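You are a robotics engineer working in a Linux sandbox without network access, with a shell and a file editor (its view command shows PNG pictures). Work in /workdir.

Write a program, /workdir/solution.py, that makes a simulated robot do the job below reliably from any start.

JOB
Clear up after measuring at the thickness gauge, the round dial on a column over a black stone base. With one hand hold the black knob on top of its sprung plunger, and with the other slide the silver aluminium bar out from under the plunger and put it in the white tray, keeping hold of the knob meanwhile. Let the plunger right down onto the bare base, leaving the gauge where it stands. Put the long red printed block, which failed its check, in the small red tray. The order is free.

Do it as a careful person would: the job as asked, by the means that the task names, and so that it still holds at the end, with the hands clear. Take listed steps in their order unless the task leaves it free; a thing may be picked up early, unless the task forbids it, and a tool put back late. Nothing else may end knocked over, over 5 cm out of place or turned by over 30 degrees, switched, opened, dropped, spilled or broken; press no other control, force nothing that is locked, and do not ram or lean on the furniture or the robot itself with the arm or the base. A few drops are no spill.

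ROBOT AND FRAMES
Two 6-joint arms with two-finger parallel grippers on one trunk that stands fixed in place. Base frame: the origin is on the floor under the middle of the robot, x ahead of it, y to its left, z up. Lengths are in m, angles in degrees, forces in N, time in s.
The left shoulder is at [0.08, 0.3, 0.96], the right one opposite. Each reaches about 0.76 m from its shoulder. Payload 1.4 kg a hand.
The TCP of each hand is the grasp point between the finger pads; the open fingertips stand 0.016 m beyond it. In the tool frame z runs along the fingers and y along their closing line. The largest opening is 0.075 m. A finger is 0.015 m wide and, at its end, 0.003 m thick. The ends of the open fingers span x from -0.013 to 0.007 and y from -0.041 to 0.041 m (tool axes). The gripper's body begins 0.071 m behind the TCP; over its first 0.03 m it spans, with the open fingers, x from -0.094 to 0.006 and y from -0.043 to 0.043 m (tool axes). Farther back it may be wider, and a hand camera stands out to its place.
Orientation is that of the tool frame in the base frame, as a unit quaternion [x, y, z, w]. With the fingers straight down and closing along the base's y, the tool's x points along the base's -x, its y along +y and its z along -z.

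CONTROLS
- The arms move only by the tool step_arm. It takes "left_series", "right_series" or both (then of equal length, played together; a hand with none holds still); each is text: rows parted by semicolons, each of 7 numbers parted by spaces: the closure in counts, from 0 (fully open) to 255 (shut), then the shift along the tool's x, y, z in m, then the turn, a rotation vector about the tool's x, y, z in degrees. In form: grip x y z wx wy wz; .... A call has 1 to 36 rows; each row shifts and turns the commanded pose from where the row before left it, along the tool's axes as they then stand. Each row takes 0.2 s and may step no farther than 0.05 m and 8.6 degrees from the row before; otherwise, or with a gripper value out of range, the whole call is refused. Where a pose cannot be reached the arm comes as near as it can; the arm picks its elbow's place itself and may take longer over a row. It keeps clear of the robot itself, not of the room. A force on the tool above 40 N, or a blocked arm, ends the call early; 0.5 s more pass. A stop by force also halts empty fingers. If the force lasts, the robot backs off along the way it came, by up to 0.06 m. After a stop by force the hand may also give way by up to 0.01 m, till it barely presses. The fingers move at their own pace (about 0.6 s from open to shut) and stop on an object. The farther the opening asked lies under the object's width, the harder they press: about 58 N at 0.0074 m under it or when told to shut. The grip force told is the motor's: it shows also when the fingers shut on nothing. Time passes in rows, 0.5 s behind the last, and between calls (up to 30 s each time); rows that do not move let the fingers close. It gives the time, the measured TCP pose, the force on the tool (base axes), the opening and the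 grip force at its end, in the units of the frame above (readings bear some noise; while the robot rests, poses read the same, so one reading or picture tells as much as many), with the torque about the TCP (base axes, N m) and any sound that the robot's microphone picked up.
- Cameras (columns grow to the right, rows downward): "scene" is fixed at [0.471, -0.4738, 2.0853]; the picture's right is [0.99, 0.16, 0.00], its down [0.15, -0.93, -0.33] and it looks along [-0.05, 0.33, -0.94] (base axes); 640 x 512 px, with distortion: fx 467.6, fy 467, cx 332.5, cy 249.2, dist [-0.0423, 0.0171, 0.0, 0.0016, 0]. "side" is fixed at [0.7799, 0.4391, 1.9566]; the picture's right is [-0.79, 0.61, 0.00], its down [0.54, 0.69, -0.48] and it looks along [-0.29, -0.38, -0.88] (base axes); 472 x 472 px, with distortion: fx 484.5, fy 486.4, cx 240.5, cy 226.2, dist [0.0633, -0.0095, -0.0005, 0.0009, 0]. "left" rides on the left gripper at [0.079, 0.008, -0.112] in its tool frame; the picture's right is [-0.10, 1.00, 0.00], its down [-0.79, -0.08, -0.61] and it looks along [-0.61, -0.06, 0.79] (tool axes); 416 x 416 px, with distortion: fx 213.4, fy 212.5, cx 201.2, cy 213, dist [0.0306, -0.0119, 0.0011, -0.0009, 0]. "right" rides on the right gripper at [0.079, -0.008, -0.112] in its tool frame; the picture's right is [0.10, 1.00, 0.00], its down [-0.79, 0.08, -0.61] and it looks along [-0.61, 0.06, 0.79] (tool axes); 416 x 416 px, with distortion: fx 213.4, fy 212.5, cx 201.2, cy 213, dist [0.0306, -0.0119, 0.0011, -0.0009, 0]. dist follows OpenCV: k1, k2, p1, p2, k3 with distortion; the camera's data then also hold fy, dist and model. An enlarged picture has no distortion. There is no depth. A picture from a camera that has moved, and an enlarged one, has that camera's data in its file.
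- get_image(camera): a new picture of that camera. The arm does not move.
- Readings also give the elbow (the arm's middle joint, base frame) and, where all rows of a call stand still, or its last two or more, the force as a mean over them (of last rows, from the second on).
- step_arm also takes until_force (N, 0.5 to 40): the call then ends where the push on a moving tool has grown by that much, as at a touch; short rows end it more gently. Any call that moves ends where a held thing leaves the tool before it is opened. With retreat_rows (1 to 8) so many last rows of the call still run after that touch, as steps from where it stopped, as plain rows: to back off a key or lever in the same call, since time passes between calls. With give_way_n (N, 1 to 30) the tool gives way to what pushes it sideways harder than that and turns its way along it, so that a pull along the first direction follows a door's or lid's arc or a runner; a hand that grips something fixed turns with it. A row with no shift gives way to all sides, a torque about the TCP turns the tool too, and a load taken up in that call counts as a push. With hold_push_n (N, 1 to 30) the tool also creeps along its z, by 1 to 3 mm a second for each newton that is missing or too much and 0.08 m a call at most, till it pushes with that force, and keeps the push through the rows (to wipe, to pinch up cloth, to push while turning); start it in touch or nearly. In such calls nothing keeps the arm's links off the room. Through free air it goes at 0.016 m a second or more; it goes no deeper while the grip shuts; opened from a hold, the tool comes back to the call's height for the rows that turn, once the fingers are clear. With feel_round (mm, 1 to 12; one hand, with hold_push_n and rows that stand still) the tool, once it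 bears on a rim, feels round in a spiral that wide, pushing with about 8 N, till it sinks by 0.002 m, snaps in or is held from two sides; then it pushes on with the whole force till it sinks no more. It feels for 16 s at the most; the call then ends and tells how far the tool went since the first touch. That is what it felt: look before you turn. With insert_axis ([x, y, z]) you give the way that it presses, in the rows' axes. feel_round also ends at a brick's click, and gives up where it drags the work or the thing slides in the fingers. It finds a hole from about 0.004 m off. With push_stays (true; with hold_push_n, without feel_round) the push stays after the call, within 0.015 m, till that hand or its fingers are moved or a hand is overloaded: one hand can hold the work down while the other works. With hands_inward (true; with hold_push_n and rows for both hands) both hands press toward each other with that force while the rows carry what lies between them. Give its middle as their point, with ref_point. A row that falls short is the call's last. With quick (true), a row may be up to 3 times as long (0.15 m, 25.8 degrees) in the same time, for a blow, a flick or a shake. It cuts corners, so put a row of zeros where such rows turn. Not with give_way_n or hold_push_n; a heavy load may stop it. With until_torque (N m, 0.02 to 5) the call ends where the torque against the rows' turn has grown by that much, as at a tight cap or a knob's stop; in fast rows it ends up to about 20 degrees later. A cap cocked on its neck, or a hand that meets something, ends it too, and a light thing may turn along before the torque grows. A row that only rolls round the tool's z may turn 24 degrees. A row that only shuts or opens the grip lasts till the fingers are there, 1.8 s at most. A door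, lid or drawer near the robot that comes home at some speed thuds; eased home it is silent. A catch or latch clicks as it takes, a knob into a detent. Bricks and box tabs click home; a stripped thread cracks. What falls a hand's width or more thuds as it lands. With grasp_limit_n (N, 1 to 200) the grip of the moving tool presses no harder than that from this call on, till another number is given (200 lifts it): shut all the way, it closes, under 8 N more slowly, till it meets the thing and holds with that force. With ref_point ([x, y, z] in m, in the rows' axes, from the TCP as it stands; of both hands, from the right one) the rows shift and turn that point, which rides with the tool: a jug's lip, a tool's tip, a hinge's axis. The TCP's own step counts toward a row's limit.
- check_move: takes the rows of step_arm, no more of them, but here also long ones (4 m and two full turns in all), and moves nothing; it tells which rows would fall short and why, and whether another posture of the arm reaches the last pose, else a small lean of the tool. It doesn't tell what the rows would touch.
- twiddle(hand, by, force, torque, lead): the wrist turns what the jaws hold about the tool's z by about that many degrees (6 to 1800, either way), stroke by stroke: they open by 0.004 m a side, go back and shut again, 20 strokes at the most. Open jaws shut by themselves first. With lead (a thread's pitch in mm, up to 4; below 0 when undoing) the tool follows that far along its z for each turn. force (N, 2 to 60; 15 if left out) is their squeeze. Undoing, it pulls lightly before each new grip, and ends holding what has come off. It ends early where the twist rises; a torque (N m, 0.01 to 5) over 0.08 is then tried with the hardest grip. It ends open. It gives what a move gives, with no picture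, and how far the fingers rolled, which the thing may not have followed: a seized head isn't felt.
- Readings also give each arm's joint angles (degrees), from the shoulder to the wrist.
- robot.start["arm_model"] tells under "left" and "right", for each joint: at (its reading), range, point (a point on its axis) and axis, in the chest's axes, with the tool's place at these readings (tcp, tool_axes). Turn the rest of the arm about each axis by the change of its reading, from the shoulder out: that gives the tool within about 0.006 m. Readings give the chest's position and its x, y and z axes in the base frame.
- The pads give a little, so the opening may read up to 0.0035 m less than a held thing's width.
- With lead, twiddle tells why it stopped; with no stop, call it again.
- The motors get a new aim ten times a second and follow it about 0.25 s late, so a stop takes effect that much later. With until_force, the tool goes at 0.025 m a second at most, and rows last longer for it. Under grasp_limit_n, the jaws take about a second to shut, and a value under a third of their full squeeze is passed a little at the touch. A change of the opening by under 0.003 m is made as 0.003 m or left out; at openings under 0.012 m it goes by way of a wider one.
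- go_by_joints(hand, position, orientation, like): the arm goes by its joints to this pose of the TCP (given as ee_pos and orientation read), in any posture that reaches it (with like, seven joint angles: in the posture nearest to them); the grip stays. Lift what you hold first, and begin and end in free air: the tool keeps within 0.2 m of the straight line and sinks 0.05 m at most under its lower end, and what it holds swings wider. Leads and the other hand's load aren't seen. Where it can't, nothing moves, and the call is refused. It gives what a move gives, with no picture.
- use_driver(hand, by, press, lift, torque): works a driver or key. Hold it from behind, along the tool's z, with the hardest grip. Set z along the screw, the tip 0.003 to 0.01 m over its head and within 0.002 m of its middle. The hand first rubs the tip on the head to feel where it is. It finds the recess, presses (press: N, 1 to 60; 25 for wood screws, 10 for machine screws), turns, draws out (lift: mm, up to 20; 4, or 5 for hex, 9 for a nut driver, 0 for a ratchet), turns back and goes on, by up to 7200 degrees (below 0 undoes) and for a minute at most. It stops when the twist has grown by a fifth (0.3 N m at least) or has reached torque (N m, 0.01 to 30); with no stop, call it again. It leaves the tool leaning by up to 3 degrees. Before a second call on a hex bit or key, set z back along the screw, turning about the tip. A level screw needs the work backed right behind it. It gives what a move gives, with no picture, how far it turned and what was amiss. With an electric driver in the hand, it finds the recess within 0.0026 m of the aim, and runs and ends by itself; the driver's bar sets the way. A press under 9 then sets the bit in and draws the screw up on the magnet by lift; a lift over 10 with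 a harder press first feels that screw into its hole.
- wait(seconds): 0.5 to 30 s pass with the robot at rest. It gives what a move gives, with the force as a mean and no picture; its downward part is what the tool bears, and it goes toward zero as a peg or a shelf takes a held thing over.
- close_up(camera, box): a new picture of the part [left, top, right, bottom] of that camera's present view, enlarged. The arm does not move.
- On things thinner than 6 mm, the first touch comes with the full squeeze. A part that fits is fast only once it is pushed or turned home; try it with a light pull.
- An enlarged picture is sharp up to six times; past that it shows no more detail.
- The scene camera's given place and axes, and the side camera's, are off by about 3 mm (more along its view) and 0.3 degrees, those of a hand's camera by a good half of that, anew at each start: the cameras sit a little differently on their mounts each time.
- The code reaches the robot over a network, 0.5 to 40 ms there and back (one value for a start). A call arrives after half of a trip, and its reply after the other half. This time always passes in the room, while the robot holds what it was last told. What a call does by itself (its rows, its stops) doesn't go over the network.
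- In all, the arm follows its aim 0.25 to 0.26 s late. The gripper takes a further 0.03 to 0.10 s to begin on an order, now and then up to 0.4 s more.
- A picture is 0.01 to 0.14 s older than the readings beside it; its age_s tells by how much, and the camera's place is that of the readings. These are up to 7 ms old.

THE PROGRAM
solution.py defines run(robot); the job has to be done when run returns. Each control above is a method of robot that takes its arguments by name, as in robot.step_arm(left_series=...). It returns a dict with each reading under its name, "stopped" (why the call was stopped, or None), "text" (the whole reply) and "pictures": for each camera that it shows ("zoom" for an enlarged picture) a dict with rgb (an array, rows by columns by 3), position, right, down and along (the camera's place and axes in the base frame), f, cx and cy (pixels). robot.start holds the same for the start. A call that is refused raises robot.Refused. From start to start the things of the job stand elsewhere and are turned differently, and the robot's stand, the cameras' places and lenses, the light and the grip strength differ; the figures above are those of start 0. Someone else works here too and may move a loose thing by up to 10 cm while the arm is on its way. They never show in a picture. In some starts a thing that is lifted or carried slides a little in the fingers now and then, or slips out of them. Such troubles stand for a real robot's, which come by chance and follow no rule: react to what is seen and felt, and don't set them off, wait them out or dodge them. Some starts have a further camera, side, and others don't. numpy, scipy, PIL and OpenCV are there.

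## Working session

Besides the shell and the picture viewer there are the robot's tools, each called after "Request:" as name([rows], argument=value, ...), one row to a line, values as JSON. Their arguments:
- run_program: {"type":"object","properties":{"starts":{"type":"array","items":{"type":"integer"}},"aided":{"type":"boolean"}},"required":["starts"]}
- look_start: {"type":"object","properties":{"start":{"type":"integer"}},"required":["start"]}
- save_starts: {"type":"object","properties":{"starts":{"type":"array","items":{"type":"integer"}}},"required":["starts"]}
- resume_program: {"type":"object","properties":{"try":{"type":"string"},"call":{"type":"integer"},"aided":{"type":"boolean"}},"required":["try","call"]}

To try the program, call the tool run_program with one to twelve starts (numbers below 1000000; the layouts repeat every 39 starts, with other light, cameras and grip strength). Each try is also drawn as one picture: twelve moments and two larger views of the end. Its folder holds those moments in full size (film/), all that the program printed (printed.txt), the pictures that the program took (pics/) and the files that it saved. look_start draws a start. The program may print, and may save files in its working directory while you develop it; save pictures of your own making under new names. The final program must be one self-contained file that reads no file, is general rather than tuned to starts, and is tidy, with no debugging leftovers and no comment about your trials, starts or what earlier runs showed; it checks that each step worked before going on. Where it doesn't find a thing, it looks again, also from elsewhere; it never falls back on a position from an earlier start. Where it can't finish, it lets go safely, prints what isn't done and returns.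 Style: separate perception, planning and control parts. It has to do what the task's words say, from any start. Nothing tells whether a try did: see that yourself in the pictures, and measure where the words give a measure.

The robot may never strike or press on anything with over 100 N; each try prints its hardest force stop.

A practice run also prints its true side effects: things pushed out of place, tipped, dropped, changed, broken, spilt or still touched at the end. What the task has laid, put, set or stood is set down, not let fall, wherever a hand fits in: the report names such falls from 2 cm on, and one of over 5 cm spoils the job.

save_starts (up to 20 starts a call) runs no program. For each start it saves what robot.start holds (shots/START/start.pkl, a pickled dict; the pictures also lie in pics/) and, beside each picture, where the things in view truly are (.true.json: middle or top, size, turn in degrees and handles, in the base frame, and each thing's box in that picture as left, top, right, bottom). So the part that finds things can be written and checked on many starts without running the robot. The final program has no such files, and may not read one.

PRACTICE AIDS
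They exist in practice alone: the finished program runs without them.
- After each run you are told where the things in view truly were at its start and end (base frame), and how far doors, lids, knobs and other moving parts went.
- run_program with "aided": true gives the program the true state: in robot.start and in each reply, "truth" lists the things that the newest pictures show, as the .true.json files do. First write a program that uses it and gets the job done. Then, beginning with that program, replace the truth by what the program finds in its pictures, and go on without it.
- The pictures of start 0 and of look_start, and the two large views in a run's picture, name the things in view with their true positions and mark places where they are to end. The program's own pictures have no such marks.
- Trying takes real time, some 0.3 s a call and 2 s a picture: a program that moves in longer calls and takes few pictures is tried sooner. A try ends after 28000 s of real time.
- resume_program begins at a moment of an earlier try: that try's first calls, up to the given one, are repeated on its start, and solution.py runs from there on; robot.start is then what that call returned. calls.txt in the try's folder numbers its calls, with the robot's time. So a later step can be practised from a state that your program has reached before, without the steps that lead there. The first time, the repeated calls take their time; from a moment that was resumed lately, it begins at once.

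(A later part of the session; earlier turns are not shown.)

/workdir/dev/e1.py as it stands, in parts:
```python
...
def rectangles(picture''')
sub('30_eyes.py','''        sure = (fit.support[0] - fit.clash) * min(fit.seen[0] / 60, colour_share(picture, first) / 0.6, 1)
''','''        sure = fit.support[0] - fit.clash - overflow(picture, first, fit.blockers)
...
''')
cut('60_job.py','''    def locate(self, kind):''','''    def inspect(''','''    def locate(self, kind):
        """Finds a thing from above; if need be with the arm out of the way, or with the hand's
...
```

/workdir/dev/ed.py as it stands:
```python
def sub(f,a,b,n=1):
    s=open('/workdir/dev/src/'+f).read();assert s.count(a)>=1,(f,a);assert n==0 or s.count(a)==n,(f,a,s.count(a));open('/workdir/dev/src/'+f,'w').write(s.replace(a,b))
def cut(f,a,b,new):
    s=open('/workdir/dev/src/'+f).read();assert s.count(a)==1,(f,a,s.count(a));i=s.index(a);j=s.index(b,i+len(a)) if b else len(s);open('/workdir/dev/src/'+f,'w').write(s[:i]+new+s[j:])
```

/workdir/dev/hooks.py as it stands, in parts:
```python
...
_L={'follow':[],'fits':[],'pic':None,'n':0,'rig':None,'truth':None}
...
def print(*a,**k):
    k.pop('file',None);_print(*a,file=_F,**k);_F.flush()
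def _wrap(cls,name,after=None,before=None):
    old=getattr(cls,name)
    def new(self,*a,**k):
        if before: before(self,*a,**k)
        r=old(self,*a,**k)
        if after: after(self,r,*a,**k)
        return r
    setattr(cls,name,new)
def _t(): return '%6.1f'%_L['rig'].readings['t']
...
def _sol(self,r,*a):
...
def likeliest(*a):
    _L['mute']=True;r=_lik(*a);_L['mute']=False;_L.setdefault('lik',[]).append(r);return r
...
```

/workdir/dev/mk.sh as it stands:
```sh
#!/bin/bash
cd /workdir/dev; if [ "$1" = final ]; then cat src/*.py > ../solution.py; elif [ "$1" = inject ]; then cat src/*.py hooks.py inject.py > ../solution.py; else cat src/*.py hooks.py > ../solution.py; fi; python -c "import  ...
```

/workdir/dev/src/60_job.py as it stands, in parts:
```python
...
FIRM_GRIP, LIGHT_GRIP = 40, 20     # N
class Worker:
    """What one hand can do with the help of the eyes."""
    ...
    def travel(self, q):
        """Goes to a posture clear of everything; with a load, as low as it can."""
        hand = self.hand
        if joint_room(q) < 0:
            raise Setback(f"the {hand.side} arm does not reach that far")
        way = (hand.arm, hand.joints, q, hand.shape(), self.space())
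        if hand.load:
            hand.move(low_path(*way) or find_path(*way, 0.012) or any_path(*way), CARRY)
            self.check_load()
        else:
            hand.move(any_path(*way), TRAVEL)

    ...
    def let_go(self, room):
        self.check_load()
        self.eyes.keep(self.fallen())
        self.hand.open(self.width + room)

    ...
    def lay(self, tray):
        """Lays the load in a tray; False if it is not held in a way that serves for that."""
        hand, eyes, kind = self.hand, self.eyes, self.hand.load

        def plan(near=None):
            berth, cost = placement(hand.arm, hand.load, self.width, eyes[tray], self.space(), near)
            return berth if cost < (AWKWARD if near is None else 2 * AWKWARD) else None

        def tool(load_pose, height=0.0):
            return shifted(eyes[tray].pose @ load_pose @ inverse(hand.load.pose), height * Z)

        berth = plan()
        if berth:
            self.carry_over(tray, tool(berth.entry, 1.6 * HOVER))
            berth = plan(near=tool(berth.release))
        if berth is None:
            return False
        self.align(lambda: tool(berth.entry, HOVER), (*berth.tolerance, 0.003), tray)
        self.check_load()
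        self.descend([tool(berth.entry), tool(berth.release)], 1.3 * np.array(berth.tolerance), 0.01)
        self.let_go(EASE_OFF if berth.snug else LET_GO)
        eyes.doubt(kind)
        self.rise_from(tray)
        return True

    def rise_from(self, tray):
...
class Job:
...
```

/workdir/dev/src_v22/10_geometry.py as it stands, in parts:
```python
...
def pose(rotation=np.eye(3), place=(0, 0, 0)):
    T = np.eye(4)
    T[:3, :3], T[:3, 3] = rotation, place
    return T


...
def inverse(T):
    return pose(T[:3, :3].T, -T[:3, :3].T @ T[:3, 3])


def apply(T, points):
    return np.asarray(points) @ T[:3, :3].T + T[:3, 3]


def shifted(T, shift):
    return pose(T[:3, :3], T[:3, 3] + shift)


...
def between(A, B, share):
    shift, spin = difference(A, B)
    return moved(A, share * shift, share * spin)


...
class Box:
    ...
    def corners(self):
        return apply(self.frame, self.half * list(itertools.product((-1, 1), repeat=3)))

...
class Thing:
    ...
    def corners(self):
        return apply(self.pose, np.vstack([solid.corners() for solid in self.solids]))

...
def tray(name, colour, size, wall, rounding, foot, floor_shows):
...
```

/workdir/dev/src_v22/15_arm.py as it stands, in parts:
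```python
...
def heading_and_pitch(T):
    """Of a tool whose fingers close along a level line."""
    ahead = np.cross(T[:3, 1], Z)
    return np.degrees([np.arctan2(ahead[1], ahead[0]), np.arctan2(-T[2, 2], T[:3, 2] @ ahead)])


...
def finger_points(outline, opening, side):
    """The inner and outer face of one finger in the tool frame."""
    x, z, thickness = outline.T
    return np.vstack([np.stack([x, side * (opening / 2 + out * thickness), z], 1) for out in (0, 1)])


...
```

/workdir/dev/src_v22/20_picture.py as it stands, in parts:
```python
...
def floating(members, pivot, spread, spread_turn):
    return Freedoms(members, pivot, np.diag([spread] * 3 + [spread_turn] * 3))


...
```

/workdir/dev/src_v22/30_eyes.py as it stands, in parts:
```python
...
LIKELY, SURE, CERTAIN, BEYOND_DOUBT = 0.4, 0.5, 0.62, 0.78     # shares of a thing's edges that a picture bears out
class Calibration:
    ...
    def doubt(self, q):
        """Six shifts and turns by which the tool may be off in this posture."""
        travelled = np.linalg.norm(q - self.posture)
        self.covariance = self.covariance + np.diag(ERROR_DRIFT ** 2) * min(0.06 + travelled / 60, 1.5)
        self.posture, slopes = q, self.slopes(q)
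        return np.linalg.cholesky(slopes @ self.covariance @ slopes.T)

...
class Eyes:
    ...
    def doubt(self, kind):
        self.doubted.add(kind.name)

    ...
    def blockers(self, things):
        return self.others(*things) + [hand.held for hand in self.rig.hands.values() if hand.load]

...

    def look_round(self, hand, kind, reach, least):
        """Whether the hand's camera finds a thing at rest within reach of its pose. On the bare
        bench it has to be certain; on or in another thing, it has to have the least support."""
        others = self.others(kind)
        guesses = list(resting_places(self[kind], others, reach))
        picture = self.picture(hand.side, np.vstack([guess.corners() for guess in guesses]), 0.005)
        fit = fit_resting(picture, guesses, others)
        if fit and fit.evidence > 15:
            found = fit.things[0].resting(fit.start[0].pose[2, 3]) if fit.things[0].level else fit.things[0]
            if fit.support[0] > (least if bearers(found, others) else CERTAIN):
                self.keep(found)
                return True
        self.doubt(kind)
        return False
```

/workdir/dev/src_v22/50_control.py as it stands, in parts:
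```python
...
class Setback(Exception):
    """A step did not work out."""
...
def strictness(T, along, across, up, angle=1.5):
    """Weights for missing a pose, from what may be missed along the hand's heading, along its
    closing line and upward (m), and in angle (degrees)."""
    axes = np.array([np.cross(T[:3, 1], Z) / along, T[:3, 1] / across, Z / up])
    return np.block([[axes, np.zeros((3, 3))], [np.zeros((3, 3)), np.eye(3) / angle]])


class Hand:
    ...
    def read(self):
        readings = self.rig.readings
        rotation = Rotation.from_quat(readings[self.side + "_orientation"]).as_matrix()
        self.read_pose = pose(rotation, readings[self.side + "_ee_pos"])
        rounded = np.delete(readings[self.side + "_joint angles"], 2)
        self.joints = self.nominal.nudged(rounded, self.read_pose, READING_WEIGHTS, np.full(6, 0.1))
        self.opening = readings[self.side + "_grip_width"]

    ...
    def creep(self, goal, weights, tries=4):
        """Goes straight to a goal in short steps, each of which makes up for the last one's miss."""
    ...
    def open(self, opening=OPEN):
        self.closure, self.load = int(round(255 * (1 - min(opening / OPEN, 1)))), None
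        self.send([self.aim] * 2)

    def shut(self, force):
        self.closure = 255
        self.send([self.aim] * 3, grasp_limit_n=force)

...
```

Request:
resume_program(try="runs/060_start851", call=108, aided=true)

```text
start 851: the program ran to its end; ended at 128 s after 4 calls; force stops 0; side effects: reject tray was pushed out of place; reject tray is still touched; picture: runs/063_start851/film.png
truly, at the start (base frame, m): thickness gauge lifting knob middle [0.547, -0.32, 1.087], slid to 0.0195 (shut 0.0, open 0.04); profile offcut middle [0.552, -0.31, 0.91], turned -90.0 degrees; flake tray middle [0.611, -0.04, 0.88], turned 111.0 degrees; rough printed block middle [0.554, -0.512, 0.872], turned 37.0 degrees; red parts tray middle [0.647, -0.713, 0.873], turned 24.0 degrees; thickness gauge zero button middle [0.53, -0.32, 1.003], slid to -0.0 (shut 0.0, open 0.003); thickness gauge middle [0.58, -0.32, 0.975], turned -90.0 degrees; assembly bench swatches drawer middle [0.696, 0.33, 0.745], slid to 0.0 (shut 0.0, open 0.33); thickness gauge power switch middle [0.61, -0.32, 1.037], turned to -12.0 degrees (shut -12.0, open 12.0); flexible printed bumper middle [0.8, 0.27, 0.87]; flexible printed bumper middle [0.8, 0.37, 0.87]; assembly bench fittings drawer middle [0.696, -0.22, 0.745], slid to 0.0 (shut 0.0, open 0.33)
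truly, at the end (base frame, m): thickness gauge lifting knob middle [0.547, -0.32, 1.087], slid to 0.0195 (shut 0.0, open 0.04); profile offcut middle [0.552, -0.31, 0.91], turned -90.0 degrees; flake tray middle [0.611, -0.04, 0.88], turned 111.0 degrees; rough printed block middle [0.622, -0.69, 0.89], turned 89.0 degrees; red parts tray middle [0.621, -0.691, 0.887], turned 0.0 degrees; assembly bench prints drawer middle [0.696, -0.77, 0.745], slid to 0.0 (shut 0.0, open 0.33); battery cell middle [0.815, -0.76, 0.869], turned -90.0 degrees; ribbon roll middle [0.83, -0.64, 0.881], turned -90.0 degrees; ribbon roll middle [0.83, -0.55, 0.881], turned -90.0 degrees; battery cell middle [0.815, -0.85, 0.869], turned -90.0 degrees; battery cell middle [0.87, -0.76, 0.869], turned -90.0 degrees; printed knob middle [0.8, -0.47, 0.871], turned -90.0 degrees; battery cell middle [0.87, -0.85, 0.869], turned -90.0 degrees; unfinished test cube middle [0.87, -0.44, 0.867], turned -72.0 degrees; thickness gauge middle [0.58, -0.32, 0.975], turned -90.0 degrees; layer-shifted test cube middle [0.851, -0.392, 0.87], turned -81.0 degrees
truly, parts that move: thickness gauge lifting knob slides from 0 (shut) to 40 (open) mm: 19.5 at the start, 19.5 to 19.5 on the way, 19.5 at the end; thickness gauge zero button slides from 0 (shut) to 3 (open) mm: -0 at the start, -0 to -0 on the way, -0 at the end; assembly bench swatches drawer slides from 0 (shut) to 330 (open) mm: 0 at the start, 0 to 0 on the way, 0 at the end; thickness gauge power switch turns from -12 (shut) to 12 (open) degrees: -12 at the start, -12 to -12 on the way, -12 at the end; assembly bench fittings drawer slides from 0 (shut) to 330 (open) mm: 0 at the start, 0 to 0 on the way, 0 at the end; assembly bench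 prints drawer slides from 0 (shut) to 330 (open) mm: 0 at the start, 0 to 0 on the way, 0 at the end
t 128.1
right_ee_pos [0.6116, -0.6934, 0.9184]
right_grip_width 0.0423
right_grip_force 0.1
right_contact_force [-7.2, 5.4, -4.6]
right_joint angles [-42.6, 61.7, 0.0, 47.1, 11.2, 54.3, -21.3]
stopped None
[]
right {'name': 'rough printed block', 'centre': [0.622, -0.69, 0.889], 'size': [0.04, 0.07, 0.025], 'yaw': 89.0, 'tilt': 1, 'foot_top_z': [0.877, 0.902]}
right {'name': 'red parts tray', 'centre': [0.621, -0.691, 0.886], 'size': [0.08, 0.056, 0.026], 'yaw': 0.0, 'tilt': 1, 'foot_top_z': [0.872, 0.899]}
side {'name': 'rough printed block', 'centre': [0.622, -0.69, 0.89], 'size': [0.04, 0.07, 0.025], 'yaw': 89.0, 'tilt': 1, 'foot_top_z': [0.877, 0.903]}
side {'name': 'red parts tray', 'centre': [0.621, -0.691, 0.887], 'size': [0.08, 0.056, 0.026], 'yaw': 0.0, 'tilt': 1, 'foot_top_z': [0.873, 0.9]}
scene {'name': 'rough printed block', 'centre': [0.622, -0.69, 0.89], 'size': [0.04, 0.07, 0.025], 'yaw': 89.0, 'tilt': 1, 'foot_top_z': [0.878, 0.903]}
scene {'name': 'red parts tray', 'centre': [0.621, -0.691, 0.887], 'size': [0.08, 0.056, 0.026], 'yaw': 0.0, 'tilt': 1, 'foot_top_z': [0.873, 0.9]}
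```

```bash
cd /workdir; python - <<'E'
import glob,re
rows=[]
for f in sorted(glob.glob('runs/0[3-5]*_start*/log.txt')):
    L=open(f).read().split('\n')
    for i,l in enumerate(L):
        if 'let_go' in l and i+1<len(L) and "open" in L[i+1] and "'43.0'" in L[i+1]:
            rows.append((f[5:17],L[i-1].strip()[:110],L[i+1].strip()[6:]))
print(len(rows))
for r in rows[-60:]: print(*r,sep=' | ')
E
grep -n "^def likeliest" -A16 dev/src/*.py; grep -n "^def floating" -A6 dev/src/*.py; grep -n "^class Fit" -A95 dev/src/20_picture.py
```

```text
31
030_start517 | 46.0    creep r 2 len 7 off [1.4 0.3] F [-3.5, 5.2, -1.5] |   open r ['43.0'] 43.1 0.1
030_start556 | 45.5    creep r 1 len 7 off [1.1] F [-0.4, -1.1, 2.3] |   open r ['43.0'] 43.2 0.1
031_start556 | 46.6    creep r 1 len 6 off [3.1] F [-6.3, 8.3, -1.9] |   open r ['43.0'] 40.8 0.1
031_start595 | 47.1    creep r 2 len 8 off [1.8 0.4] F [-6.9, 8.2, -2.4] |   open r ['43.0'] 43.1 0.0
032_start556 | 47.7    creep r 2 len 10 off [1.3 1.9] F [0.9, -2.8, 0.3] |   open r ['43.0'] 43.2 0.3
032_start595 | 44.9    creep r 1 len 8 off [1.] F [0.0, -0.2, 0.1] |   open r ['43.0'] 43.1 0.1
033_start556 | 50.3    creep r 1 len 8 off [1.7] F [-4.5, 5.2, -0.2] |   open r ['43.0'] 43.2 0.0
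033_start634 | 47.1    creep r 1 len 6 off [0.5] F [-3.1, 4.2, -0.9] |   open r ['43.0'] 43.2 0.1
035_start589 | 52.3    settle r 1 [-0.7  1.9  1.4] -> [-0.1  1.1  1.5] 0.6 |   open r ['43.0'] 43.2 0.0
035_start592 | 107.6    creep r 1 len 6 off [0.4] F [-2.0, 2.6, 2.4] |    open r ['43.0'] 43.2 0.2
035_start615 | 48.6    creep r 1 len 5 off [0.7] F [-1.6, -0.7, 1.4] |   open r ['43.0'] 43.3 0.0
035_start617 | 98.5    creep r 1 len 5 off [1.2] F [6.7, -5.1, -1.4] |   open r ['43.0'] 43.2 0.1
035_start673 | 46.9    creep r 1 len 7 off [0.4] F [-2.5, 0.6, 1.5] |   open r ['43.0'] 43.2 0.1
035_start712 | 52.0    creep r 1 len 7 off [0.6] F [-2.5, 2.0, 0.3] |   open r ['43.0'] 43.2 0.4
038_start823 | 44.9    settle r 1 [-0.2 -0.4  3.9] -> [-0.5 -0.4  4. ] 1.3 |   open r ['43.0'] 41.8 0.1
038_start824 | 81.2    creep r 1 len 7 off [1.9] F [0.9, -0.2, -0.4] |   open r ['43.0'] 41.8 0.1
039_start743 | 154.2    creep r 1 len 4 off [0.6] F [-6.4, 0.5, -0.8] |    open r ['43.0'] 43.2 0.0
039_start748 | 252.1    creep r 1 len 8 off [0.5] F [4.6, -6.2, -0.5] |    open r ['43.0'] 43.0 0.1
039_start824 | 195.3    creep r 1 len 5 off [1.1] F [-0.8, 1.3, 1.8] |    open r ['43.0'] 43.3 0.1
050_start748 | 98.0    creep r 1 len 6 off [1.8] F [7.7, -6.7, -1.0] |   open r ['43.0'] 43.4 0.0
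050_start823 | 56.0    settle r 1 [-0.5  0.5  4.3] -> [-0.5  0.9  1.7] 0.6 |   open r ['43.0'] 43.2 0.1
050_start824 | 122.8    creep r 1 len 6 off [0.5] F [-0.4, 0.0, 2.4] |    open r ['43.0'] 43.2 0.0
054_start829 | 133.0    creep r 1 len 7 off [1.3] F [-7.0, 9.6, -2.8] |    open r ['43.0'] 41.8 0.2
055_start748 | 101.8    creep r 1 len 3 off [0.7] F [8.9, -8.9, -1.9] |    open r ['43.0'] 43.2 0.0
055_start823 | 79.0    creep r 1 len 3 off [1.] F [6.0, -5.4, -0.7] |   open r ['43.0'] 41.2 0.1
055_start824 | 127.7    creep r 1 len 7 off [2.4] F [-5.1, 0.9, -1.4] |    open r ['43.0'] 43.2 0.1
055_start829 | 54.8    creep r 1 len 8 off [1.] F [-1.6, 2.0, -0.4] |   open r ['43.0'] 43.2 0.1
056_start673 | 48.5    creep r 2 len 7 off [2.6 1.2] F [-0.5, -0.1, 0.6] |   open r ['43.0'] 43.2 0.1
056_start829 | 46.7    creep r 1 len 7 off [1.8] F [-0.2, -1.0, 1.3] |   open r ['43.0'] 43.2 0.2
057_start831 | 55.2    creep r 1 len 7 off [2.] F [-4.9, 0.8, 0.9] |   open r ['43.0'] 42.6 0.1
057_start833 | 99.5    creep r 2 len 5 off [1.  0.6] F [-2.4, 0.2, 0.4] |    open r ['43.0'] 43.1 0.1
dev/src/20_picture.py:231:def likeliest(picture, guesses, freedom, blockers):
dev/src/20_picture.py-232-    """The best of the fits of one thing that start from several guesses."""
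dev/src/20_picture.py-233-    return max((Fit(picture, [guess], [freedom], blockers).solved(3) for guess in guesses),
dev/src/20_picture.py-234-               key=lambda fit: fit.evidence)
dev/src/20_picture.py-235-
dev/src/20_picture.py-236-
dev/src/20_picture.py:110:def floating(members, pivot, spread, spread_turn):
dev/src/20_picture.py-111-    return Freedoms(members, pivot, np.diag([spread] * 3 + [spread_turn] * 3))
dev/src/20_picture.py-112-
dev/src/20_picture.py-113-
dev/src/20_picture.py-114-class Fit:
dev/src/20_picture.py-115-    """Moves things within their freedoms until their edges lie on those of a picture.
dev/src/20_picture.py-116-    Afterwards .things holds them as found, .seen how many points of each one's edges are in
114:class Fit:
115-    """Moves things within their freedoms until their edges lie on those of a picture.
116-    Afterwards .things holds them as found, .seen how many points of each one's edges are in
117-    view, and .support which share of these the picture bears out."""
118-
119-    def __init__(self, picture, things, freedoms, blockers=()):
120-        self.picture, self.start, self.freedoms, self.blockers = picture, things, freedoms, list(blockers)
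121-        ends = np.cumsum([0] + [len(group.twists) for group in freedoms])
122-        self.slices = [slice(a, b) for a, b in zip(ends, ends[1:])]
123-        self.amounts, self.certainty = np.zeros(ends[-1]), np.eye(ends[-1])
124-        self.things, self.score = things, 0.0
125-        self.support, self.seen = np.zeros(len(things)), np.zeros(len(things), int)
126-
127-    def placed(self, amounts):
128-        poses = [thing.pose for thing in self.start]
129-        for group, part in zip(self.freedoms, self.slices):
130-            motion = group.motion(amounts[part])
131-            for k in group.members:
132-                poses[k] = motion @ poses[k]
133-        return [thing.at(T) for thing, T in zip(self.start, poses)]
134-
135-    def linearised(self, amounts, spacing):
136-        """Visible edge points: pixel, normal, owner, and the pixel's change with each amount."""
137-        picture, things = self.picture, self.placed(amounts)
138-        parts = [thing.edges(picture.eye, spacing * max(picture.depth(thing.middle), 0.08) / picture.f)
139-                 for thing in things]
140-        points, directions = (np.vstack(column) for column in zip(*parts))
141-        owner = np.repeat(np.arange(len(things)), [len(part[0]) for part in parts])
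142-        uv = picture.project(points)
143-        tangents = (picture.project(points + 1e-4 * directions) - uv) * (picture.depth(points) / picture.f)[:, None]
144-        length = np.linalg.norm(tangents, axis=1)
145-        keep = picture.shows(points) & (np.diff(np.cumsum(np.minimum(length / 0.5e-4, 1)) // 1, prepend=0) > 0)
146-        for thing in things + self.blockers:
147-            keep[keep] = ~thing.hides(picture.eye, points[keep])
148-        points, uv, owner = points[keep], uv[keep], owner[keep]
149-        normals = (tangents[keep] / length[keep, None])[:, ::-1] * (1, -1)
150-        change = np.zeros((len(uv), 2, len(amounts)))
151-        for group, part in zip(self.freedoms, self.slices):
152-            own = np.isin(owner, group.members)
153-            nudged = picture.project(points[own, None] + 0.01 * group.velocities(points[own]))
154-            change[own, :, part] = (nudged - uv[own, None]).transpose(0, 2, 1) / 0.01
155-        return uv, normals, owner, change
156-
157-    def guesses(self, count):
158-        """The best few amounts from a random search that narrows over ever sharper edges."""
159-        uv, normals, _, change = self.linearised(self.amounts, 7)
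160-        if len(uv) < 10:
161-            return []
162-        random = np.random.default_rng(0)
163-        pick = random.permutation(len(uv))[:220]
164-        uv, normals, change = uv[pick], normals[pick], change[pick]
165-        doubled = np.stack([normals[:, 0] ** 2 - normals[:, 1] ** 2, 2 * normals[:, 0] * normals[:, 1]], 1)
166-        across = np.einsum("ni,nik->nk", normals, change)
167-        stiffness, ways = np.linalg.eigh(across.T @ across / len(uv))
168-        pixels = np.sqrt(np.maximum(stiffness, 1e-9))
169-        flat = change.reshape(-1, len(self.amounts)).T.astype(np.float32)
170-
171-        def rate(amounts, blur):
172-            at = uv.astype(np.float32) + (amounts.astype(np.float32) @ flat).reshape(len(amounts), -1, 2)
173-            value = np.einsum("mni,ni->m", sample(self.picture.edge_field(blur), at), doubled) / len(uv)
174-            return value - 0.004 * (amounts ** 2).sum(1)
175-
176-        def best(amounts, blur, most):
177-            order = amounts[np.argsort(-rate(amounts, blur))[:1500]]
178-            kept = []
179-            while len(order) and len(kept) < most:
180-                kept.append(order[0])
181-                order = order[np.linalg.norm((order - order[0]) @ ways * pixels, axis=1) > blur]
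182-            return np.array(kept)
183-
184-        blurs = [blur for blur in (8, 5, 3, 2, 1.5) if blur <= max(pixels.max() / 2, 2)]
185-        kept = best(1.3 * random.standard_normal((8000, len(self.amounts))), blurs[0], 80)
186-        for blur, most in zip(np.repeat(blurs, 2), itertools.chain((60, 40, 30), itertools.repeat(20))):
187-            steps = random.standard_normal((4000, len(self.amounts))) * np.minimum(0.6 * blur / pixels, 0.6)
188-            kept = best(np.vstack([kept, kept[np.arange(4000) % len(kept)] + steps @ ways.T]), blur, most)
189-        return kept[:count]
190-
191-    def refined(self, amounts, widths):
192-        """A copy whose edges are drawn onto the picture's, counting those within a narrowing width."""
193-        result = Fit(self.picture, self.start, self.freedoms, self.blockers)
194-        for width in widths:
195-            uv, normals, owner, change = self.linearised(amounts, 4)
196-            if len(uv) < 10:
197-                return result
198-            offsets, strength = self.picture.edges_across(uv, normals, np.ceil(3 * width + 1))
199-            across = np.einsum("ni,nik->nk", normals, change)
200-            step = np.zeros(len(amounts))
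201-            for _ in range(4):
202-                near = strength * np.exp(-0.5 * ((offsets - (across @ step)[:, None]) / width) ** 2)
203-                total = near.sum(1)
204-                aim = (near * offsets).sum(1) / (total + 1e-9)
205-                weighted = across.T * (total / (total + 0.25)) * 0.1 / width ** 2
206-                certainty = weighted @ across + np.eye(len(step))
207-                step = np.linalg.solve(certainty, weighted @ aim - amounts)
208-            amounts = amounts + step
209-        found = near.max(1)
```

```bash
cd /workdir/dev; export OMP_NUM_THREADS=1; python - <<'E'
from ed import *
sub('30_eyes.py','''    def look_round(self, hand, kind, reach, least):''','''    def hangs_on(self, hand, tray, since):
        """Whether a tray has come along with the hand, which has risen from a pose."""
        guesses = [self[tray], tray.at(hand.pose @ inverse(since) @ self[tray].pose)]
        halfway = between(guesses[0].pose, guesses[1].pose, 0.5)[:3, 3]
        picture = self.picture(hand.side, np.vstack([guess.corners() for guess in guesses]), 0.005)
        fit = likeliest(picture, guesses, floating([0], halfway, 0.0025, 2), self.blockers([tray]))
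        return fit.support[0] > LIKELY and fit.things[0].pose[2, 3] > halfway[2]

    def look_round(self, hand, kind, reach, least):''')
sub('60_job.py','''        self.let_go(EASE_OFF if berth.snug else LET_GO)
        eyes.doubt(kind)
        self.rise_from(tray)
        return True
''','''        if berth.snug and hand.pose[2, 3] < tool(berth.release)[2, 3] - 0.002:
            self.lift_to(tool(berth.release)[2, 3])
        self.let_go(EASE_OFF if berth.snug else LET_GO)
        eyes.doubt(kind)
        (self.work_free_of if berth.snug else self.rise_from)(tray)
        return True

    def lift_to(self, height):
        T = self.hand.pose
        self.hand.creep(shifted(T, (height - T[2, 3]) * Z), strictness(T, 0.003, 0.002, 0.002), 2)

    def work_free_of(self, tray):
        """Rises from a snug tray. If the fingers are wedged in it, it is set down again; they
        close on what lies in it, and let that go from higher up."""
        hand, low = self.hand, self.hand.pose
        self.rise_from(tray)
        for height in (0.008, 0.012, 0.016):
            if not self.eyes.hangs_on(hand, tray, low):
                return
            hand.creep(low, strictness(low, 0.003, 0.003, 0.002), 2)
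            hand.shut(LIGHT_GRIP)
            self.lift_to(low[2, 3] + height)
            hand.open(self.width + EASE_OFF)
            self.rise_from(tray)
''')
E
cat > inject_low.py <<'E'

_lt=Worker.lift_to
_lg=Worker.let_go
def _low(self,room):
    if room==EASE_OFF:
        h=self.hand
        tips=apply(h.pose,finger_points(FINGER,h.opening,1))[:,2].min()
        print('tips over rim %.1f'%(1e3*(tips-BENCH-0.026)))
        h.creep(shifted(h.pose,(BENCH+0.026-0.007-tips)*Z),strictness(h.pose,0.002,0.001,0.002),2)
        print('tips over rim %.1f'%(1e3*(apply(h.pose,finger_points(FINGER,h.opening,1))[:,2].min()-BENCH-0.026)))
    _lg(self,room)
Worker.let_go=_low
E
cat > only_block.py <<'E'

def _nocast(self): raise Setback('skipped')
Job.cast=_nocast
E
cat >> hooks.py <<'E'
def _ho0(self,*a): _L['lik']=[]
def _ho(self,r,hand,tray,since):
    F=_L['lik'][-1];_sol(F,F);print(_t(),f'  hangs#{len(_L["fits"])-1}',r,'%.2f/%d'%(F.support[0],F.seen[0]),'risen %.0f'%(1e3*(hand.pose[2,3]-since[2,3])),'tray z %.1f'%(1e3*(F.things[0].pose[2,3]-BENCH)),'pitch %.0f'%heading_and_pitch(hand.pose)[1])
_wrap(Eyes,'hangs_on',_ho,_ho0)
E
./mk.sh; cat inject_low.py only_block.py >> ../solution.py
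```

```text
2918 ../solution.py
```

Request:
run_program(starts=[851,845,843,838], aided=true)

```text
start 851: the program ran to its end; ended at 158 s after 121 calls; force stops 0; side effects: none; picture: runs/064_start851/film.png
truly, at the start (base frame, m): thickness gauge lifting knob middle [0.547, -0.32, 1.087], slid to 0.0195 (shut 0.0, open 0.04); profile offcut middle [0.552, -0.31, 0.91], turned -90.0 degrees; flake tray middle [0.611, -0.04, 0.88], turned 111.0 degrees; rough printed block middle [0.554, -0.512, 0.872], turned 37.0 degrees; red parts tray middle [0.647, -0.713, 0.873], turned 24.0 degrees; thickness gauge zero button middle [0.53, -0.32, 1.003], slid to -0.0 (shut 0.0, open 0.003); thickness gauge middle [0.58, -0.32, 0.975], turned -90.0 degrees; assembly bench swatches drawer middle [0.696, 0.33, 0.745], slid to 0.0 (shut 0.0, open 0.33); thickness gauge power switch middle [0.61, -0.32, 1.037], turned to -12.0 degrees (shut -12.0, open 12.0); flexible printed bumper middle [0.8, 0.27, 0.87]; flexible printed bumper middle [0.8, 0.37, 0.87]; assembly bench fittings drawer middle [0.696, -0.22, 0.745], slid to 0.0 (shut 0.0, open 0.33)
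truly, at the end (base frame, m): thickness gauge lifting knob middle [0.547, -0.32, 1.087], slid to 0.0195 (shut 0.0, open 0.04); profile offcut middle [0.552, -0.31, 0.91], turned -90.0 degrees; flake tray middle [0.611, -0.04, 0.88], turned 111.0 degrees; rough printed block middle [0.621, -0.695, 0.876], turned 90.0 degrees; red parts tray middle [0.62, -0.694, 0.873], turned -2.0 degrees; thickness gauge zero button middle [0.53, -0.32, 1.003], slid to -0.0 (shut 0.0, open 0.003); thickness gauge middle [0.58, -0.32, 0.975], turned -90.0 degrees; thickness gauge power switch middle [0.61, -0.32, 1.037], turned to -12.0 degrees (shut -12.0, open 12.0)
truly, parts that move: thickness gauge lifting knob slides from 0 (shut) to 40 (open) mm: 19.5 at the start, 19.5 to 19.5 on the way, 19.5 at the end; thickness gauge zero button slides from 0 (shut) to 3 (open) mm: -0 at the start, -0 to -0 on the way, -0 at the end; assembly bench swatches drawer slides from 0 (shut) to 330 (open) mm: 0 at the start, 0 to 0 on the way, 0 at the end; thickness gauge power switch turns from -12 (shut) to 12 (open) degrees: -12 at the start, -12 to -12 on the way, -12 at the end; assembly bench fittings drawer slides from 0 (shut) to 330 (open) mm: 0 at the start, 0 to 0 on the way, 0 at the end; assembly bench prints drawer slides from 0 (shut) to 330 (open) mm: 0 at the start, 0 to 0 on the way, 0 at the end; cell tester cradle spring contact slides from 0 (shut) to 5 (open) mm: -0 at the start, -0 to -0 on the way, -0 at the end
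   6.2 the block or the red tray is out of reach
  51.0 something is in the way of the right hand
  51.0 the block or the red tray is out of reach
 148.1 skipped
NOT DONE clearing the gauge skipped

start 845: the program ran to its end; ended at 104 s after 98 calls; force stops 0; side effects: none; picture: runs/064_start845/film.png
truly, at the start (base frame, m): thickness gauge lifting knob middle [0.497, -0.02, 1.087], slid to 0.0195 (shut 0.0, open 0.04); profile offcut middle [0.502, -0.01, 0.91], turned -90.0 degrees; flake tray middle [0.519, 0.282, 0.88], turned 152.0 degrees; rough printed block middle [0.581, -0.22, 0.872], turned -149.0 degrees; red parts tray middle [0.621, -0.398, 0.873], turned -16.0 degrees; thickness gauge middle [0.53, -0.02, 0.975], turned -90.0 degrees; thickness gauge zero button middle [0.48, -0.02, 1.003], slid to -0.0 (shut 0.0, open 0.003); assembly bench prints drawer middle [0.646, -0.47, 0.745], slid to 0.0 (shut 0.0, open 0.33); thickness gauge power switch middle [0.56, -0.02, 1.037], turned to -12.0 degrees (shut -12.0, open 12.0); assembly bench fittings drawer middle [0.646, 0.08, 0.745], slid to 0.0 (shut 0.0, open 0.33); printed gear middle [0.76, 0.27, 0.869], turned -90.0 degrees; printed knob middle [0.75, -0.17, 0.871], turned -90.0 degrees; ribbon roll middle [0.78, -0.34, 0.881], turned -90.0 degrees; ribbon roll middle [0.78, -0.25, 0.881], turned -90.0 degrees; printed housing middle [0.78, 0.36, 0.869], turned -90.0 degrees; battery cell middle [0.765, -0.46, 0.869], turned -90.0 degrees
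truly, at the end (base frame, m): thickness gauge lifting knob middle [0.497, -0.02, 1.087], slid to 0.0195 (shut 0.0, open 0.04); profile offcut middle [0.502, -0.01, 0.91], turned -90.0 degrees; flake tray middle [0.519, 0.282, 0.88], turned 152.0 degrees; rough printed block middle [0.615, -0.393, 0.876], turned -100.0 degrees; red parts tray middle [0.613, -0.395, 0.873], turned -10.0 degrees; assembly bench prints drawer middle [0.646, -0.47, 0.745], slid to 0.0 (shut 0.0, open 0.33)
truly, parts that move: thickness gauge lifting knob slides from 0 (shut) to 40 (open) mm: 19.5 at the start, 19.5 to 19.5 on the way, 19.5 at the end; thickness gauge zero button slides from 0 (shut) to 3 (open) mm: -0 at the start, -0 to -0 on the way, -0 at the end; assembly bench prints drawer slides from 0 (shut) to 330 (open) mm: 0 at the start, 0 to 0 on the way, 0 at the end; thickness gauge power switch turns from -12 (shut) to 12 (open) degrees: -12 at the start, -12 to -12 on the way, -12 at the end; assembly bench fittings drawer slides from 0 (shut) to 330 (open) mm: 0 at the start, 0 to 0 on the way, 0 at the end; tag printer power switch turns from -12 (shut) to 12 (open) degrees: -12 at the start, -12 to -12 on the way, -12 at the end; cell tester cradle spring contact slides from 0 (shut) to 5 (open) mm: -0 at the start, -0 to -0 on the way, -0 at the end
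  94.3 skipped
NOT DONE clearing the gauge skipped

start 843: the program ran to its end; ended at 67 s after 59 calls; force stops 0; side effects: none; picture: runs/064_start843/film.png
truly, at the start (base frame, m): thickness gauge lifting knob middle [0.547, 0.03, 1.087], slid to 0.0195 (shut 0.0, open 0.04); profile offcut middle [0.552, 0.04, 0.91], turned -90.0 degrees; flake tray middle [0.619, 0.222, 0.88], turned 143.0 degrees; rough printed block middle [0.602, -0.155, 0.872], turned -86.0 degrees; red parts tray middle [0.659, -0.432, 0.873], turned 145.0 degrees; thickness gauge zero button middle [0.53, 0.03, 1.003], slid to -0.0 (shut 0.0, open 0.003); thickness gauge middle [0.58, 0.03, 0.975], turned -90.0 degrees; assembly bench prints drawer middle [0.696, -0.42, 0.745], slid to 0.0 (shut 0.0, open 0.33); assembly bench fittings drawer middle [0.696, 0.13, 0.745], slid to 0.0 (shut 0.0, open 0.33); thickness gauge power switch middle [0.61, 0.03, 1.037], turned to -12.0 degrees (shut -12.0, open 12.0); printed gear middle [0.81, 0.32, 0.869], turned -90.0 degrees; battery cell middle [0.815, -0.41, 0.869], turned -90.0 degrees; ribbon roll middle [0.83, -0.29, 0.881], turned -90.0 degrees; printed knob middle [0.8, -0.12, 0.871], turned -90.0 degrees; ribbon roll middle [0.83, -0.2, 0.881], turned -90.0 degrees; printed housing middle [0.83, 0.41, 0.869], turned -90.0 degrees
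truly, at the end (base frame, m): thickness gauge lifting knob middle [0.547, 0.03, 1.087], slid to 0.0195 (shut 0.0, open 0.04); profile offcut middle [0.552, 0.04, 0.91], turned -90.0 degrees; flake tray middle [0.619, 0.222, 0.88], turned 143.0 degrees; rough printed block middle [0.658, -0.434, 0.876], turned -123.0 degrees; red parts tray middle [0.659, -0.431, 0.873], turned 147.0 degrees
truly, parts that move: thickness gauge lifting knob slides from 0 (shut) to 40 (open) mm: 19.5 at the start, 19.5 to 19.5 on the way, 19.5 at the end; thickness gauge zero button slides from 0 (shut) to 3 (open) mm: -0 at the start, -0 to -0 on the way, -0 at the end; assembly bench prints drawer slides from 0 (shut) to 330 (open) mm: 0 at the start, 0 to 0 on the way, 0 at the end; assembly bench fittings drawer slides from 0 (shut) to 330 (open) mm: 0 at the start, 0 to 0 on the way, 0 at the end; thickness gauge power switch turns from -12 (shut) to 12 (open) degrees: -12 at the start, -12 to -12 on the way, -12 at the end; cell tester cradle spring contact slides from 0 (shut) to 5 (open) mm: -0 at the start, -0 to -0 on the way, -0 at the end
  57.1 skipped
NOT DONE clearing the gauge skipped

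start 838: the program ran to its end; ended at 152 s after 121 calls; force stops 0; side effects: none; picture: runs/064_start838/film.png
truly, at the start (base frame, m): thickness gauge lifting knob middle [0.497, -0.02, 1.087], slid to 0.0195 (shut 0.0, open 0.04); profile offcut middle [0.502, -0.01, 0.91], turned -90.0 degrees; flake tray middle [0.582, 0.236, 0.88], turned -84.0 degrees; rough printed block middle [0.646, -0.352, 0.872], turned 164.0 degrees; red parts tray middle [0.607, -0.247, 0.873], turned 15.0 degrees; thickness gauge middle [0.53, -0.02, 0.975], turned -90.0 degrees; thickness gauge zero button middle [0.48, -0.02, 1.003], slid to -0.0 (shut 0.0, open 0.003); assembly bench prints drawer middle [0.646, -0.47, 0.745], slid to 0.0 (shut 0.0, open 0.33); thickness gauge power switch middle [0.56, -0.02, 1.037], turned to -12.0 degrees (shut -12.0, open 12.0); assembly bench fittings drawer middle [0.646, 0.08, 0.745], slid to 0.0 (shut 0.0, open 0.33); printed gear middle [0.76, 0.27, 0.869], turned -90.0 degrees; printed knob middle [0.75, -0.17, 0.871], turned -90.0 degrees; ribbon roll middle [0.78, -0.34, 0.881], turned -90.0 degrees; ribbon roll middle [0.78, -0.25, 0.881], turned -90.0 degrees; printed housing middle [0.78, 0.36, 0.869], turned -90.0 degrees; battery cell middle [0.765, -0.46, 0.869], turned -90.0 degrees
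truly, at the end (base frame, m): thickness gauge lifting knob middle [0.497, -0.02, 1.087], slid to 0.0195 (shut 0.0, open 0.04); profile offcut middle [0.502, -0.01, 0.91], turned -90.0 degrees; flake tray middle [0.582, 0.236, 0.88], turned -84.0 degrees; rough printed block middle [0.627, -0.248, 0.876], turned 105.0 degrees; red parts tray middle [0.625, -0.246, 0.873], turned 15.0 degrees; assembly bench prints drawer middle [0.646, -0.47, 0.745], slid to 0.0 (shut 0.0, open 0.33)
truly, parts that move: thickness gauge lifting knob slides from 0 (shut) to 40 (open) mm: 19.5 at the start, 19.5 to 19.5 on the way, 19.5 at the end; thickness gauge zero button slides from 0 (shut) to 3 (open) mm: -0 at the start, -0 to -0 on the way, -0 at the end; assembly bench prints drawer slides from 0 (shut) to 330 (open) mm: 0 at the start, 0 to 0 on the way, 0 at the end; thickness gauge power switch turns from -12 (shut) to 12 (open) degrees: -12 at the start, -12 to -12 on the way, -12 at the end; assembly bench fittings drawer slides from 0 (shut) to 330 (open) mm: 0 at the start, 0 to 0 on the way, 0 at the end; cell tester cradle spring contact slides from 0 (shut) to 5 (open) mm: -0 at the start, -0 to -0 on the way, -0 at the end; tag printer power switch turns from -12 (shut) to 12 (open) degrees: -12 at the start, -12 to -12 on the way, -12 at the end
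  57.6 something is in the way of the right hand
 145.8 skipped
NOT DONE clearing the gauge skipped
```

```bash
cd /workdir; for d in runs/064_*; do echo "== $d"; sed -n '/ lay /,$p' $d/log.txt | grep -v "settle\|  load" | cut -c1-170 | tail -42; done
```

```text
== runs/064_start838
  96.5    grip r (40,) 39.4 35.3
  96.5 depart r 
  98.4 lay r red tray
  98.4 carry_over r red tray
 100.9   look#30 r red tray 1 [0.61] [401] corr [1.7 3.6 0.3] [ 1.  -0.3  0.8] own [-0.3 -0.2 -0.9]
 100.9 clear_rim r red tray
 100.9 align r red tray
 105.2    creep r 3 len 10 off [0.9 2.6 2.5] F [10.0, 0.7, 0.0]
 105.2   look#31 r red tray 1 [0.62] [364] corr [-0.3  0.  -2.4] [-0.3  0.2  0.1] own [-0.1 -0.  -0.1]
 111.3   look#32 r red tray 1 [0.62] [420] corr [-0.   0.2  0.4] [ 0.  -0.1  0.1] own [ 0.1 -0.  -0.1]
 111.3 descend r 
 113.8    creep r 2 len 8 off [2.7 0.3] F [0.5, -0.9, 0.0]
 114.7    creep r 1 len 8 off [1.] F [-0.9, -0.4, 1.1]
 115.6    creep r 1 len 7 off [0.5] F [-1.1, 0.6, 1.5]
 116.5    creep r 1 len 6 off [2.] F [-5.7, 0.4, -0.7]
 117.5    creep r 1 len 4 off [3.5] F [-1.5, -0.3, 1.2]
tips over rim 4.6
 121.2    creep r 4 len 12 off [0.5 3.4 4.  4. ] F [0.7, 0.0, 2.0]
tips over rim -1.1
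 121.2 let_go r 
 122.3    open r ['43.0'] 43.4 0.0
 122.3 work_free_of r red tray
 122.3 rise_from r red tray
 124.1    creep r 2 len 12 off [1.5 3.3] F [3.6, -0.5, -2.3]
 124.1 depart r 
 125.5   hangs#33 False 0.61/280 risen 5 tray z 1.8 pitch 47
 125.5   look#34 r red tray 1 [0.55] [218] corr [-3.2 -1.3 -1.7] [-0.2  0.8  0.1] own [ 1.6  0.8 -1. ]
 125.5   round none
 125.5 trace r block
 125.5 inspect r block
 143.8    open r [] 75.0 0.0
 145.8   look#35 r red tray 1 [0.7] [466] corr [0.8 0.7 2.2] [ 1.2 -0.8  0.2] own [ 0.5  0.5 -0.5]
 145.8   round#36 0.021 True 0.88/157 [ 0.621 -0.245  0.875] tilt 0
 145.8 stand_down l 
 145.8 stand_down r 
 145.8 SETBACK skipped
Not done: clearing the gauge, because skipped.
 145.8 stand_down l 
 145.8 stand_down r 
 145.8 park l 
 148.4 park r 
real 344 s, cpu 48
== runs/064_start843
  38.3 lay r red tray
  38.3 carry_over r red tray
  41.9   look#17 r red tray 1 [0.67] [331] corr [ 1.1  0.6 -1.9] [-0.1 -0.1  0. ] own [-0.1 -0.1  0. ]
  41.9 clear_rim r red tray
  41.9 align r red tray
  44.3    creep r 2 len 12 off [1.5 1.2] F [-1.5, 0.0, 0.2]
  44.3   look#18 r red tray 1 [0.71] [336] corr [-0.3 -0.2  0.3] [-0.  -0.  -0.1] own [0.1 0.  0.1]
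  44.3 descend r 
  45.6    creep r 1 len 6 off [0.4] F [0.5, -0.1, 1.0]
  46.6    creep r 1 len 6 off [0.8] F [7.1, -0.8, 1.9]
  48.5    creep r 2 len 6 off [4.3 4.5] F [-3.6, 0.9, -2.3]
  49.4    creep r 1 len 4 off [0.8] F [8.9, -0.8, 0.3]
  50.4    creep r 1 len 6 off [1.2] F [13.1, -2.5, -0.2]
tips over rim 2.0
  53.1    creep r 3 len 9 off [5.1 5.  4. ] F [-1.0, -0.5, 1.7]
tips over rim 0.1
  53.1 let_go r 
  54.1    open r ['43.0'] 43.2 0.0
  54.1 work_free_of r red tray
  54.1 rise_from r red tray
  55.9    creep r 2 len 12 off [4.5 6. ] F [-3.7, 0.3, -2.0]
  55.9 depart r 
  57.1   hangs#19 False 0.72/363 risen 6 tray z 1.1 pitch 43
  57.1   look#20 r red tray 1 [0.69] [289] corr [-0.7 -0.4  0.9] [ 0.4 -0.  -0.3] own [0.5 0.3 1.1]
  57.1   round#21 0.021 True 0.91/136 [ 0.662 -0.435  0.877] tilt 0
  57.1 stand_down l 
  57.1 stand_down r 
  57.1 SETBACK skipped
Not done: clearing the gauge, because skipped.
  57.1 stand_down l 
  57.1 stand_down r 
  57.1 park l 
  61.6 park r 
real 145 s, cpu 20
== runs/064_start845
  42.6 clear_rim r red tray
  42.6 align r red tray
  46.6   look#18 r red tray 1 [0.65] [347] corr [ 0.6 -0.5  0.2] [0.1 0.2 0. ] own [-0.1  0.1 -0.1]
  55.2   look#19 r red tray 1 [0.62] [359] corr [ 0.5 -0.9  0.5] [-0.  -0.1 -0.1] own [-0.2  0.3  0. ]
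  63.1   look#20 r red tray 1 [0.63] [359] corr [ 0.1 -0.7  0.1] [ 0.2 -0.1  0.1] own [ 0.   0.4 -0.3]
  70.9   look#21 r red tray 1 [0.63] [353] corr [-0.2 -0.3 -0.1] [ 0. -0. -0.] own [0.2 0.1 0.1]
  70.9 descend r 
  72.2    creep r 1 len 5 off [1.1] F [4.8, -1.8, -0.6]
  73.2    creep r 1 len 6 off [1.2] F [4.9, -1.1, -0.2]
  74.2    creep r 1 len 4 off [0.4] F [9.5, -2.0, -0.6]
  75.1    creep r 1 len 7 off [0.4] F [7.3, -1.4, -0.2]
  76.1    creep r 1 len 6 off [0.8] F [4.7, -1.9, 1.1]
tips over rim 1.8
  78.8    creep r 3 len 9 off [0.9 0.8 0.9] F [-0.8, -0.5, 1.3]
tips over rim -5.7
  78.8 let_go r 
  79.8    open r ['43.0'] 41.8 0.0
  79.8 work_free_of r red tray
  79.8 rise_from r red tray
  81.6    creep r 2 len 12 off [1.  3.2] F [-0.9, -0.6, -3.1]
  81.6 depart r 
  83.0   hangs#22 True 0.68/356 risen 12 tray z 12.9 pitch 44
  87.2    creep r 4 len 12 off [3.7 1.7 3.3 3.4] F [-3.1, -0.1, 0.8]
  88.5    grip r (20,) 39.1 18.2
  88.5 lift_to r 
  90.4    creep r 2 len 7 off [0.9 2.5] F [-0.3, 0.2, -2.4]
  91.3    open r ['43.0'] 43.2 0.0
  91.3 rise_from r red tray
  93.2    creep r 2 len 12 off [2.2 2.6] F [4.6, -0.1, -1.9]
  93.2 depart r 
  94.3   hangs#23 False 0.64/483 risen 20 tray z -0.2 pitch 42
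  94.3   look#24 r red tray 1 [0.57] [429] corr [ 3.7 -0.4  0.8] [ 0.  -1.1 -0.5] own [-1.5 -0.3  2.8]
  94.3   round#25 0.021 True 0.88/116 [ 0.616 -0.401  0.876] tilt 1
  94.3 stand_down l 
  94.3 stand_down r 
  94.3 SETBACK skipped
Not done: clearing the gauge, because skipped.
  94.3 stand_down l 
  94.3 stand_down r 
  94.3 park l 
  98.7 park r 
real 228 s, cpu 24
== runs/064_start851
 117.2 carry_over r red tray
 121.3   look#35 r red tray 1 [0.84] [201] corr [-0.5 -1.5 -3.9] [-0.3 -0.4 -0.4] own [-0.  -0.   0.6]
 121.3 clear_rim r red tray
 121.3 align r red tray
 122.6    creep r 1 len 6 off [0.8] F [-1.0, 2.0, -0.1]
 122.6   look#36 r red tray 1 [0.83] [236] corr [ 0.2 -0.2 -0.5] [-0.  -0.1 -0.1] own [-0.  0.  0.]
 122.6 descend r 
 123.9    creep r 1 len 5 off [0.3] F [-0.7, -0.2, 2.0]
 124.8    creep r 1 len 6 off [0.4] F [-7.2, 5.9, 1.4]
 126.7    creep r 2 len 7 off [4.3 3. ] F [-0.3, -0.1, -2.0]
 127.6    creep r 1 len 3 off [1.] F [7.4, -6.0, -1.4]
 128.5    creep r 1 len 5 off [1.] F [12.0, -12.1, -1.0]
tips over rim 1.3
 131.3    creep r 3 len 8 off [1.  1.5 1.6] F [-1.4, 2.6, 2.8]
tips over rim -3.6
 131.3 let_go r 
 132.2    open r ['43.0'] 42.3 0.0
 132.2 work_free_of r red tray
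 132.2 rise_from r red tray
 134.1    creep r 2 len 12 off [1.  3.4] F [-1.4, 1.1, -3.4]
 134.1 depart r 
 135.6   hangs#37 True 0.80/163 risen 11 tray z 11.8 pitch 24
 139.8    creep r 4 len 12 off [3.1 4.  1.  2.3] F [-5.8, 6.4, 1.1]
 141.1    grip r (20,) 39.1 16.2
 141.1 lift_to r 
 143.9    creep r 3 len 7 off [0.5 1.2 1.9] F [2.8, -3.5, -2.9]
 144.8    open r ['43.0'] 43.2 0.1
 144.8 rise_from r red tray
 146.8    creep r 2 len 12 off [1.2 1.6] F [-2.9, 1.6, -3.0]
 146.8 depart r 
 148.1   hangs#38 False 0.77/224 risen 20 tray z 0.0 pitch 21
 148.1   look#39 r red tray 1 [0.77] [185] corr [ 2.3 -0.2  0.3] [ 0.  -0.1  0.1] own [-1.8  0.6 -0.4]
 148.1   round#40 0.021 True 0.89/40 [ 0.617 -0.695  0.876] tilt 0
 148.1 stand_down l 
 148.1 stand_down r 
 148.1 SETBACK skipped
Not done: clearing the gauge, because skipped.
 148.1 stand_down l 
 148.1 stand_down r 
 148.1 park l 
 152.1 park r 
real 334 s, cpu 51
```

```bash
cd /workdir/dev; export OMP_NUM_THREADS=1; python - <<'E'
from ed import *
sub('60_job.py','''        hand = self.hand
        hand.creep(shifted(hand.pose, 0.012 * Z), strictness(hand.pose, 0.003, 0.002, 0.005), 0)
        clear = BENCH + tray.size[2] + 0.025
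''','''        hand = self.hand
        clear = max(BENCH + tray.size[2], hand.pose[2, 3] - 0.004) + 0.025
        hand.creep(shifted(hand.pose, 0.012 * Z), strictness(hand.pose, 0.003, 0.002, 0.005), 0)
''')
E
rm -rf src_v23; cp -r src src_v23; ./mk.sh
```

```text
2918 ../solution.py
```

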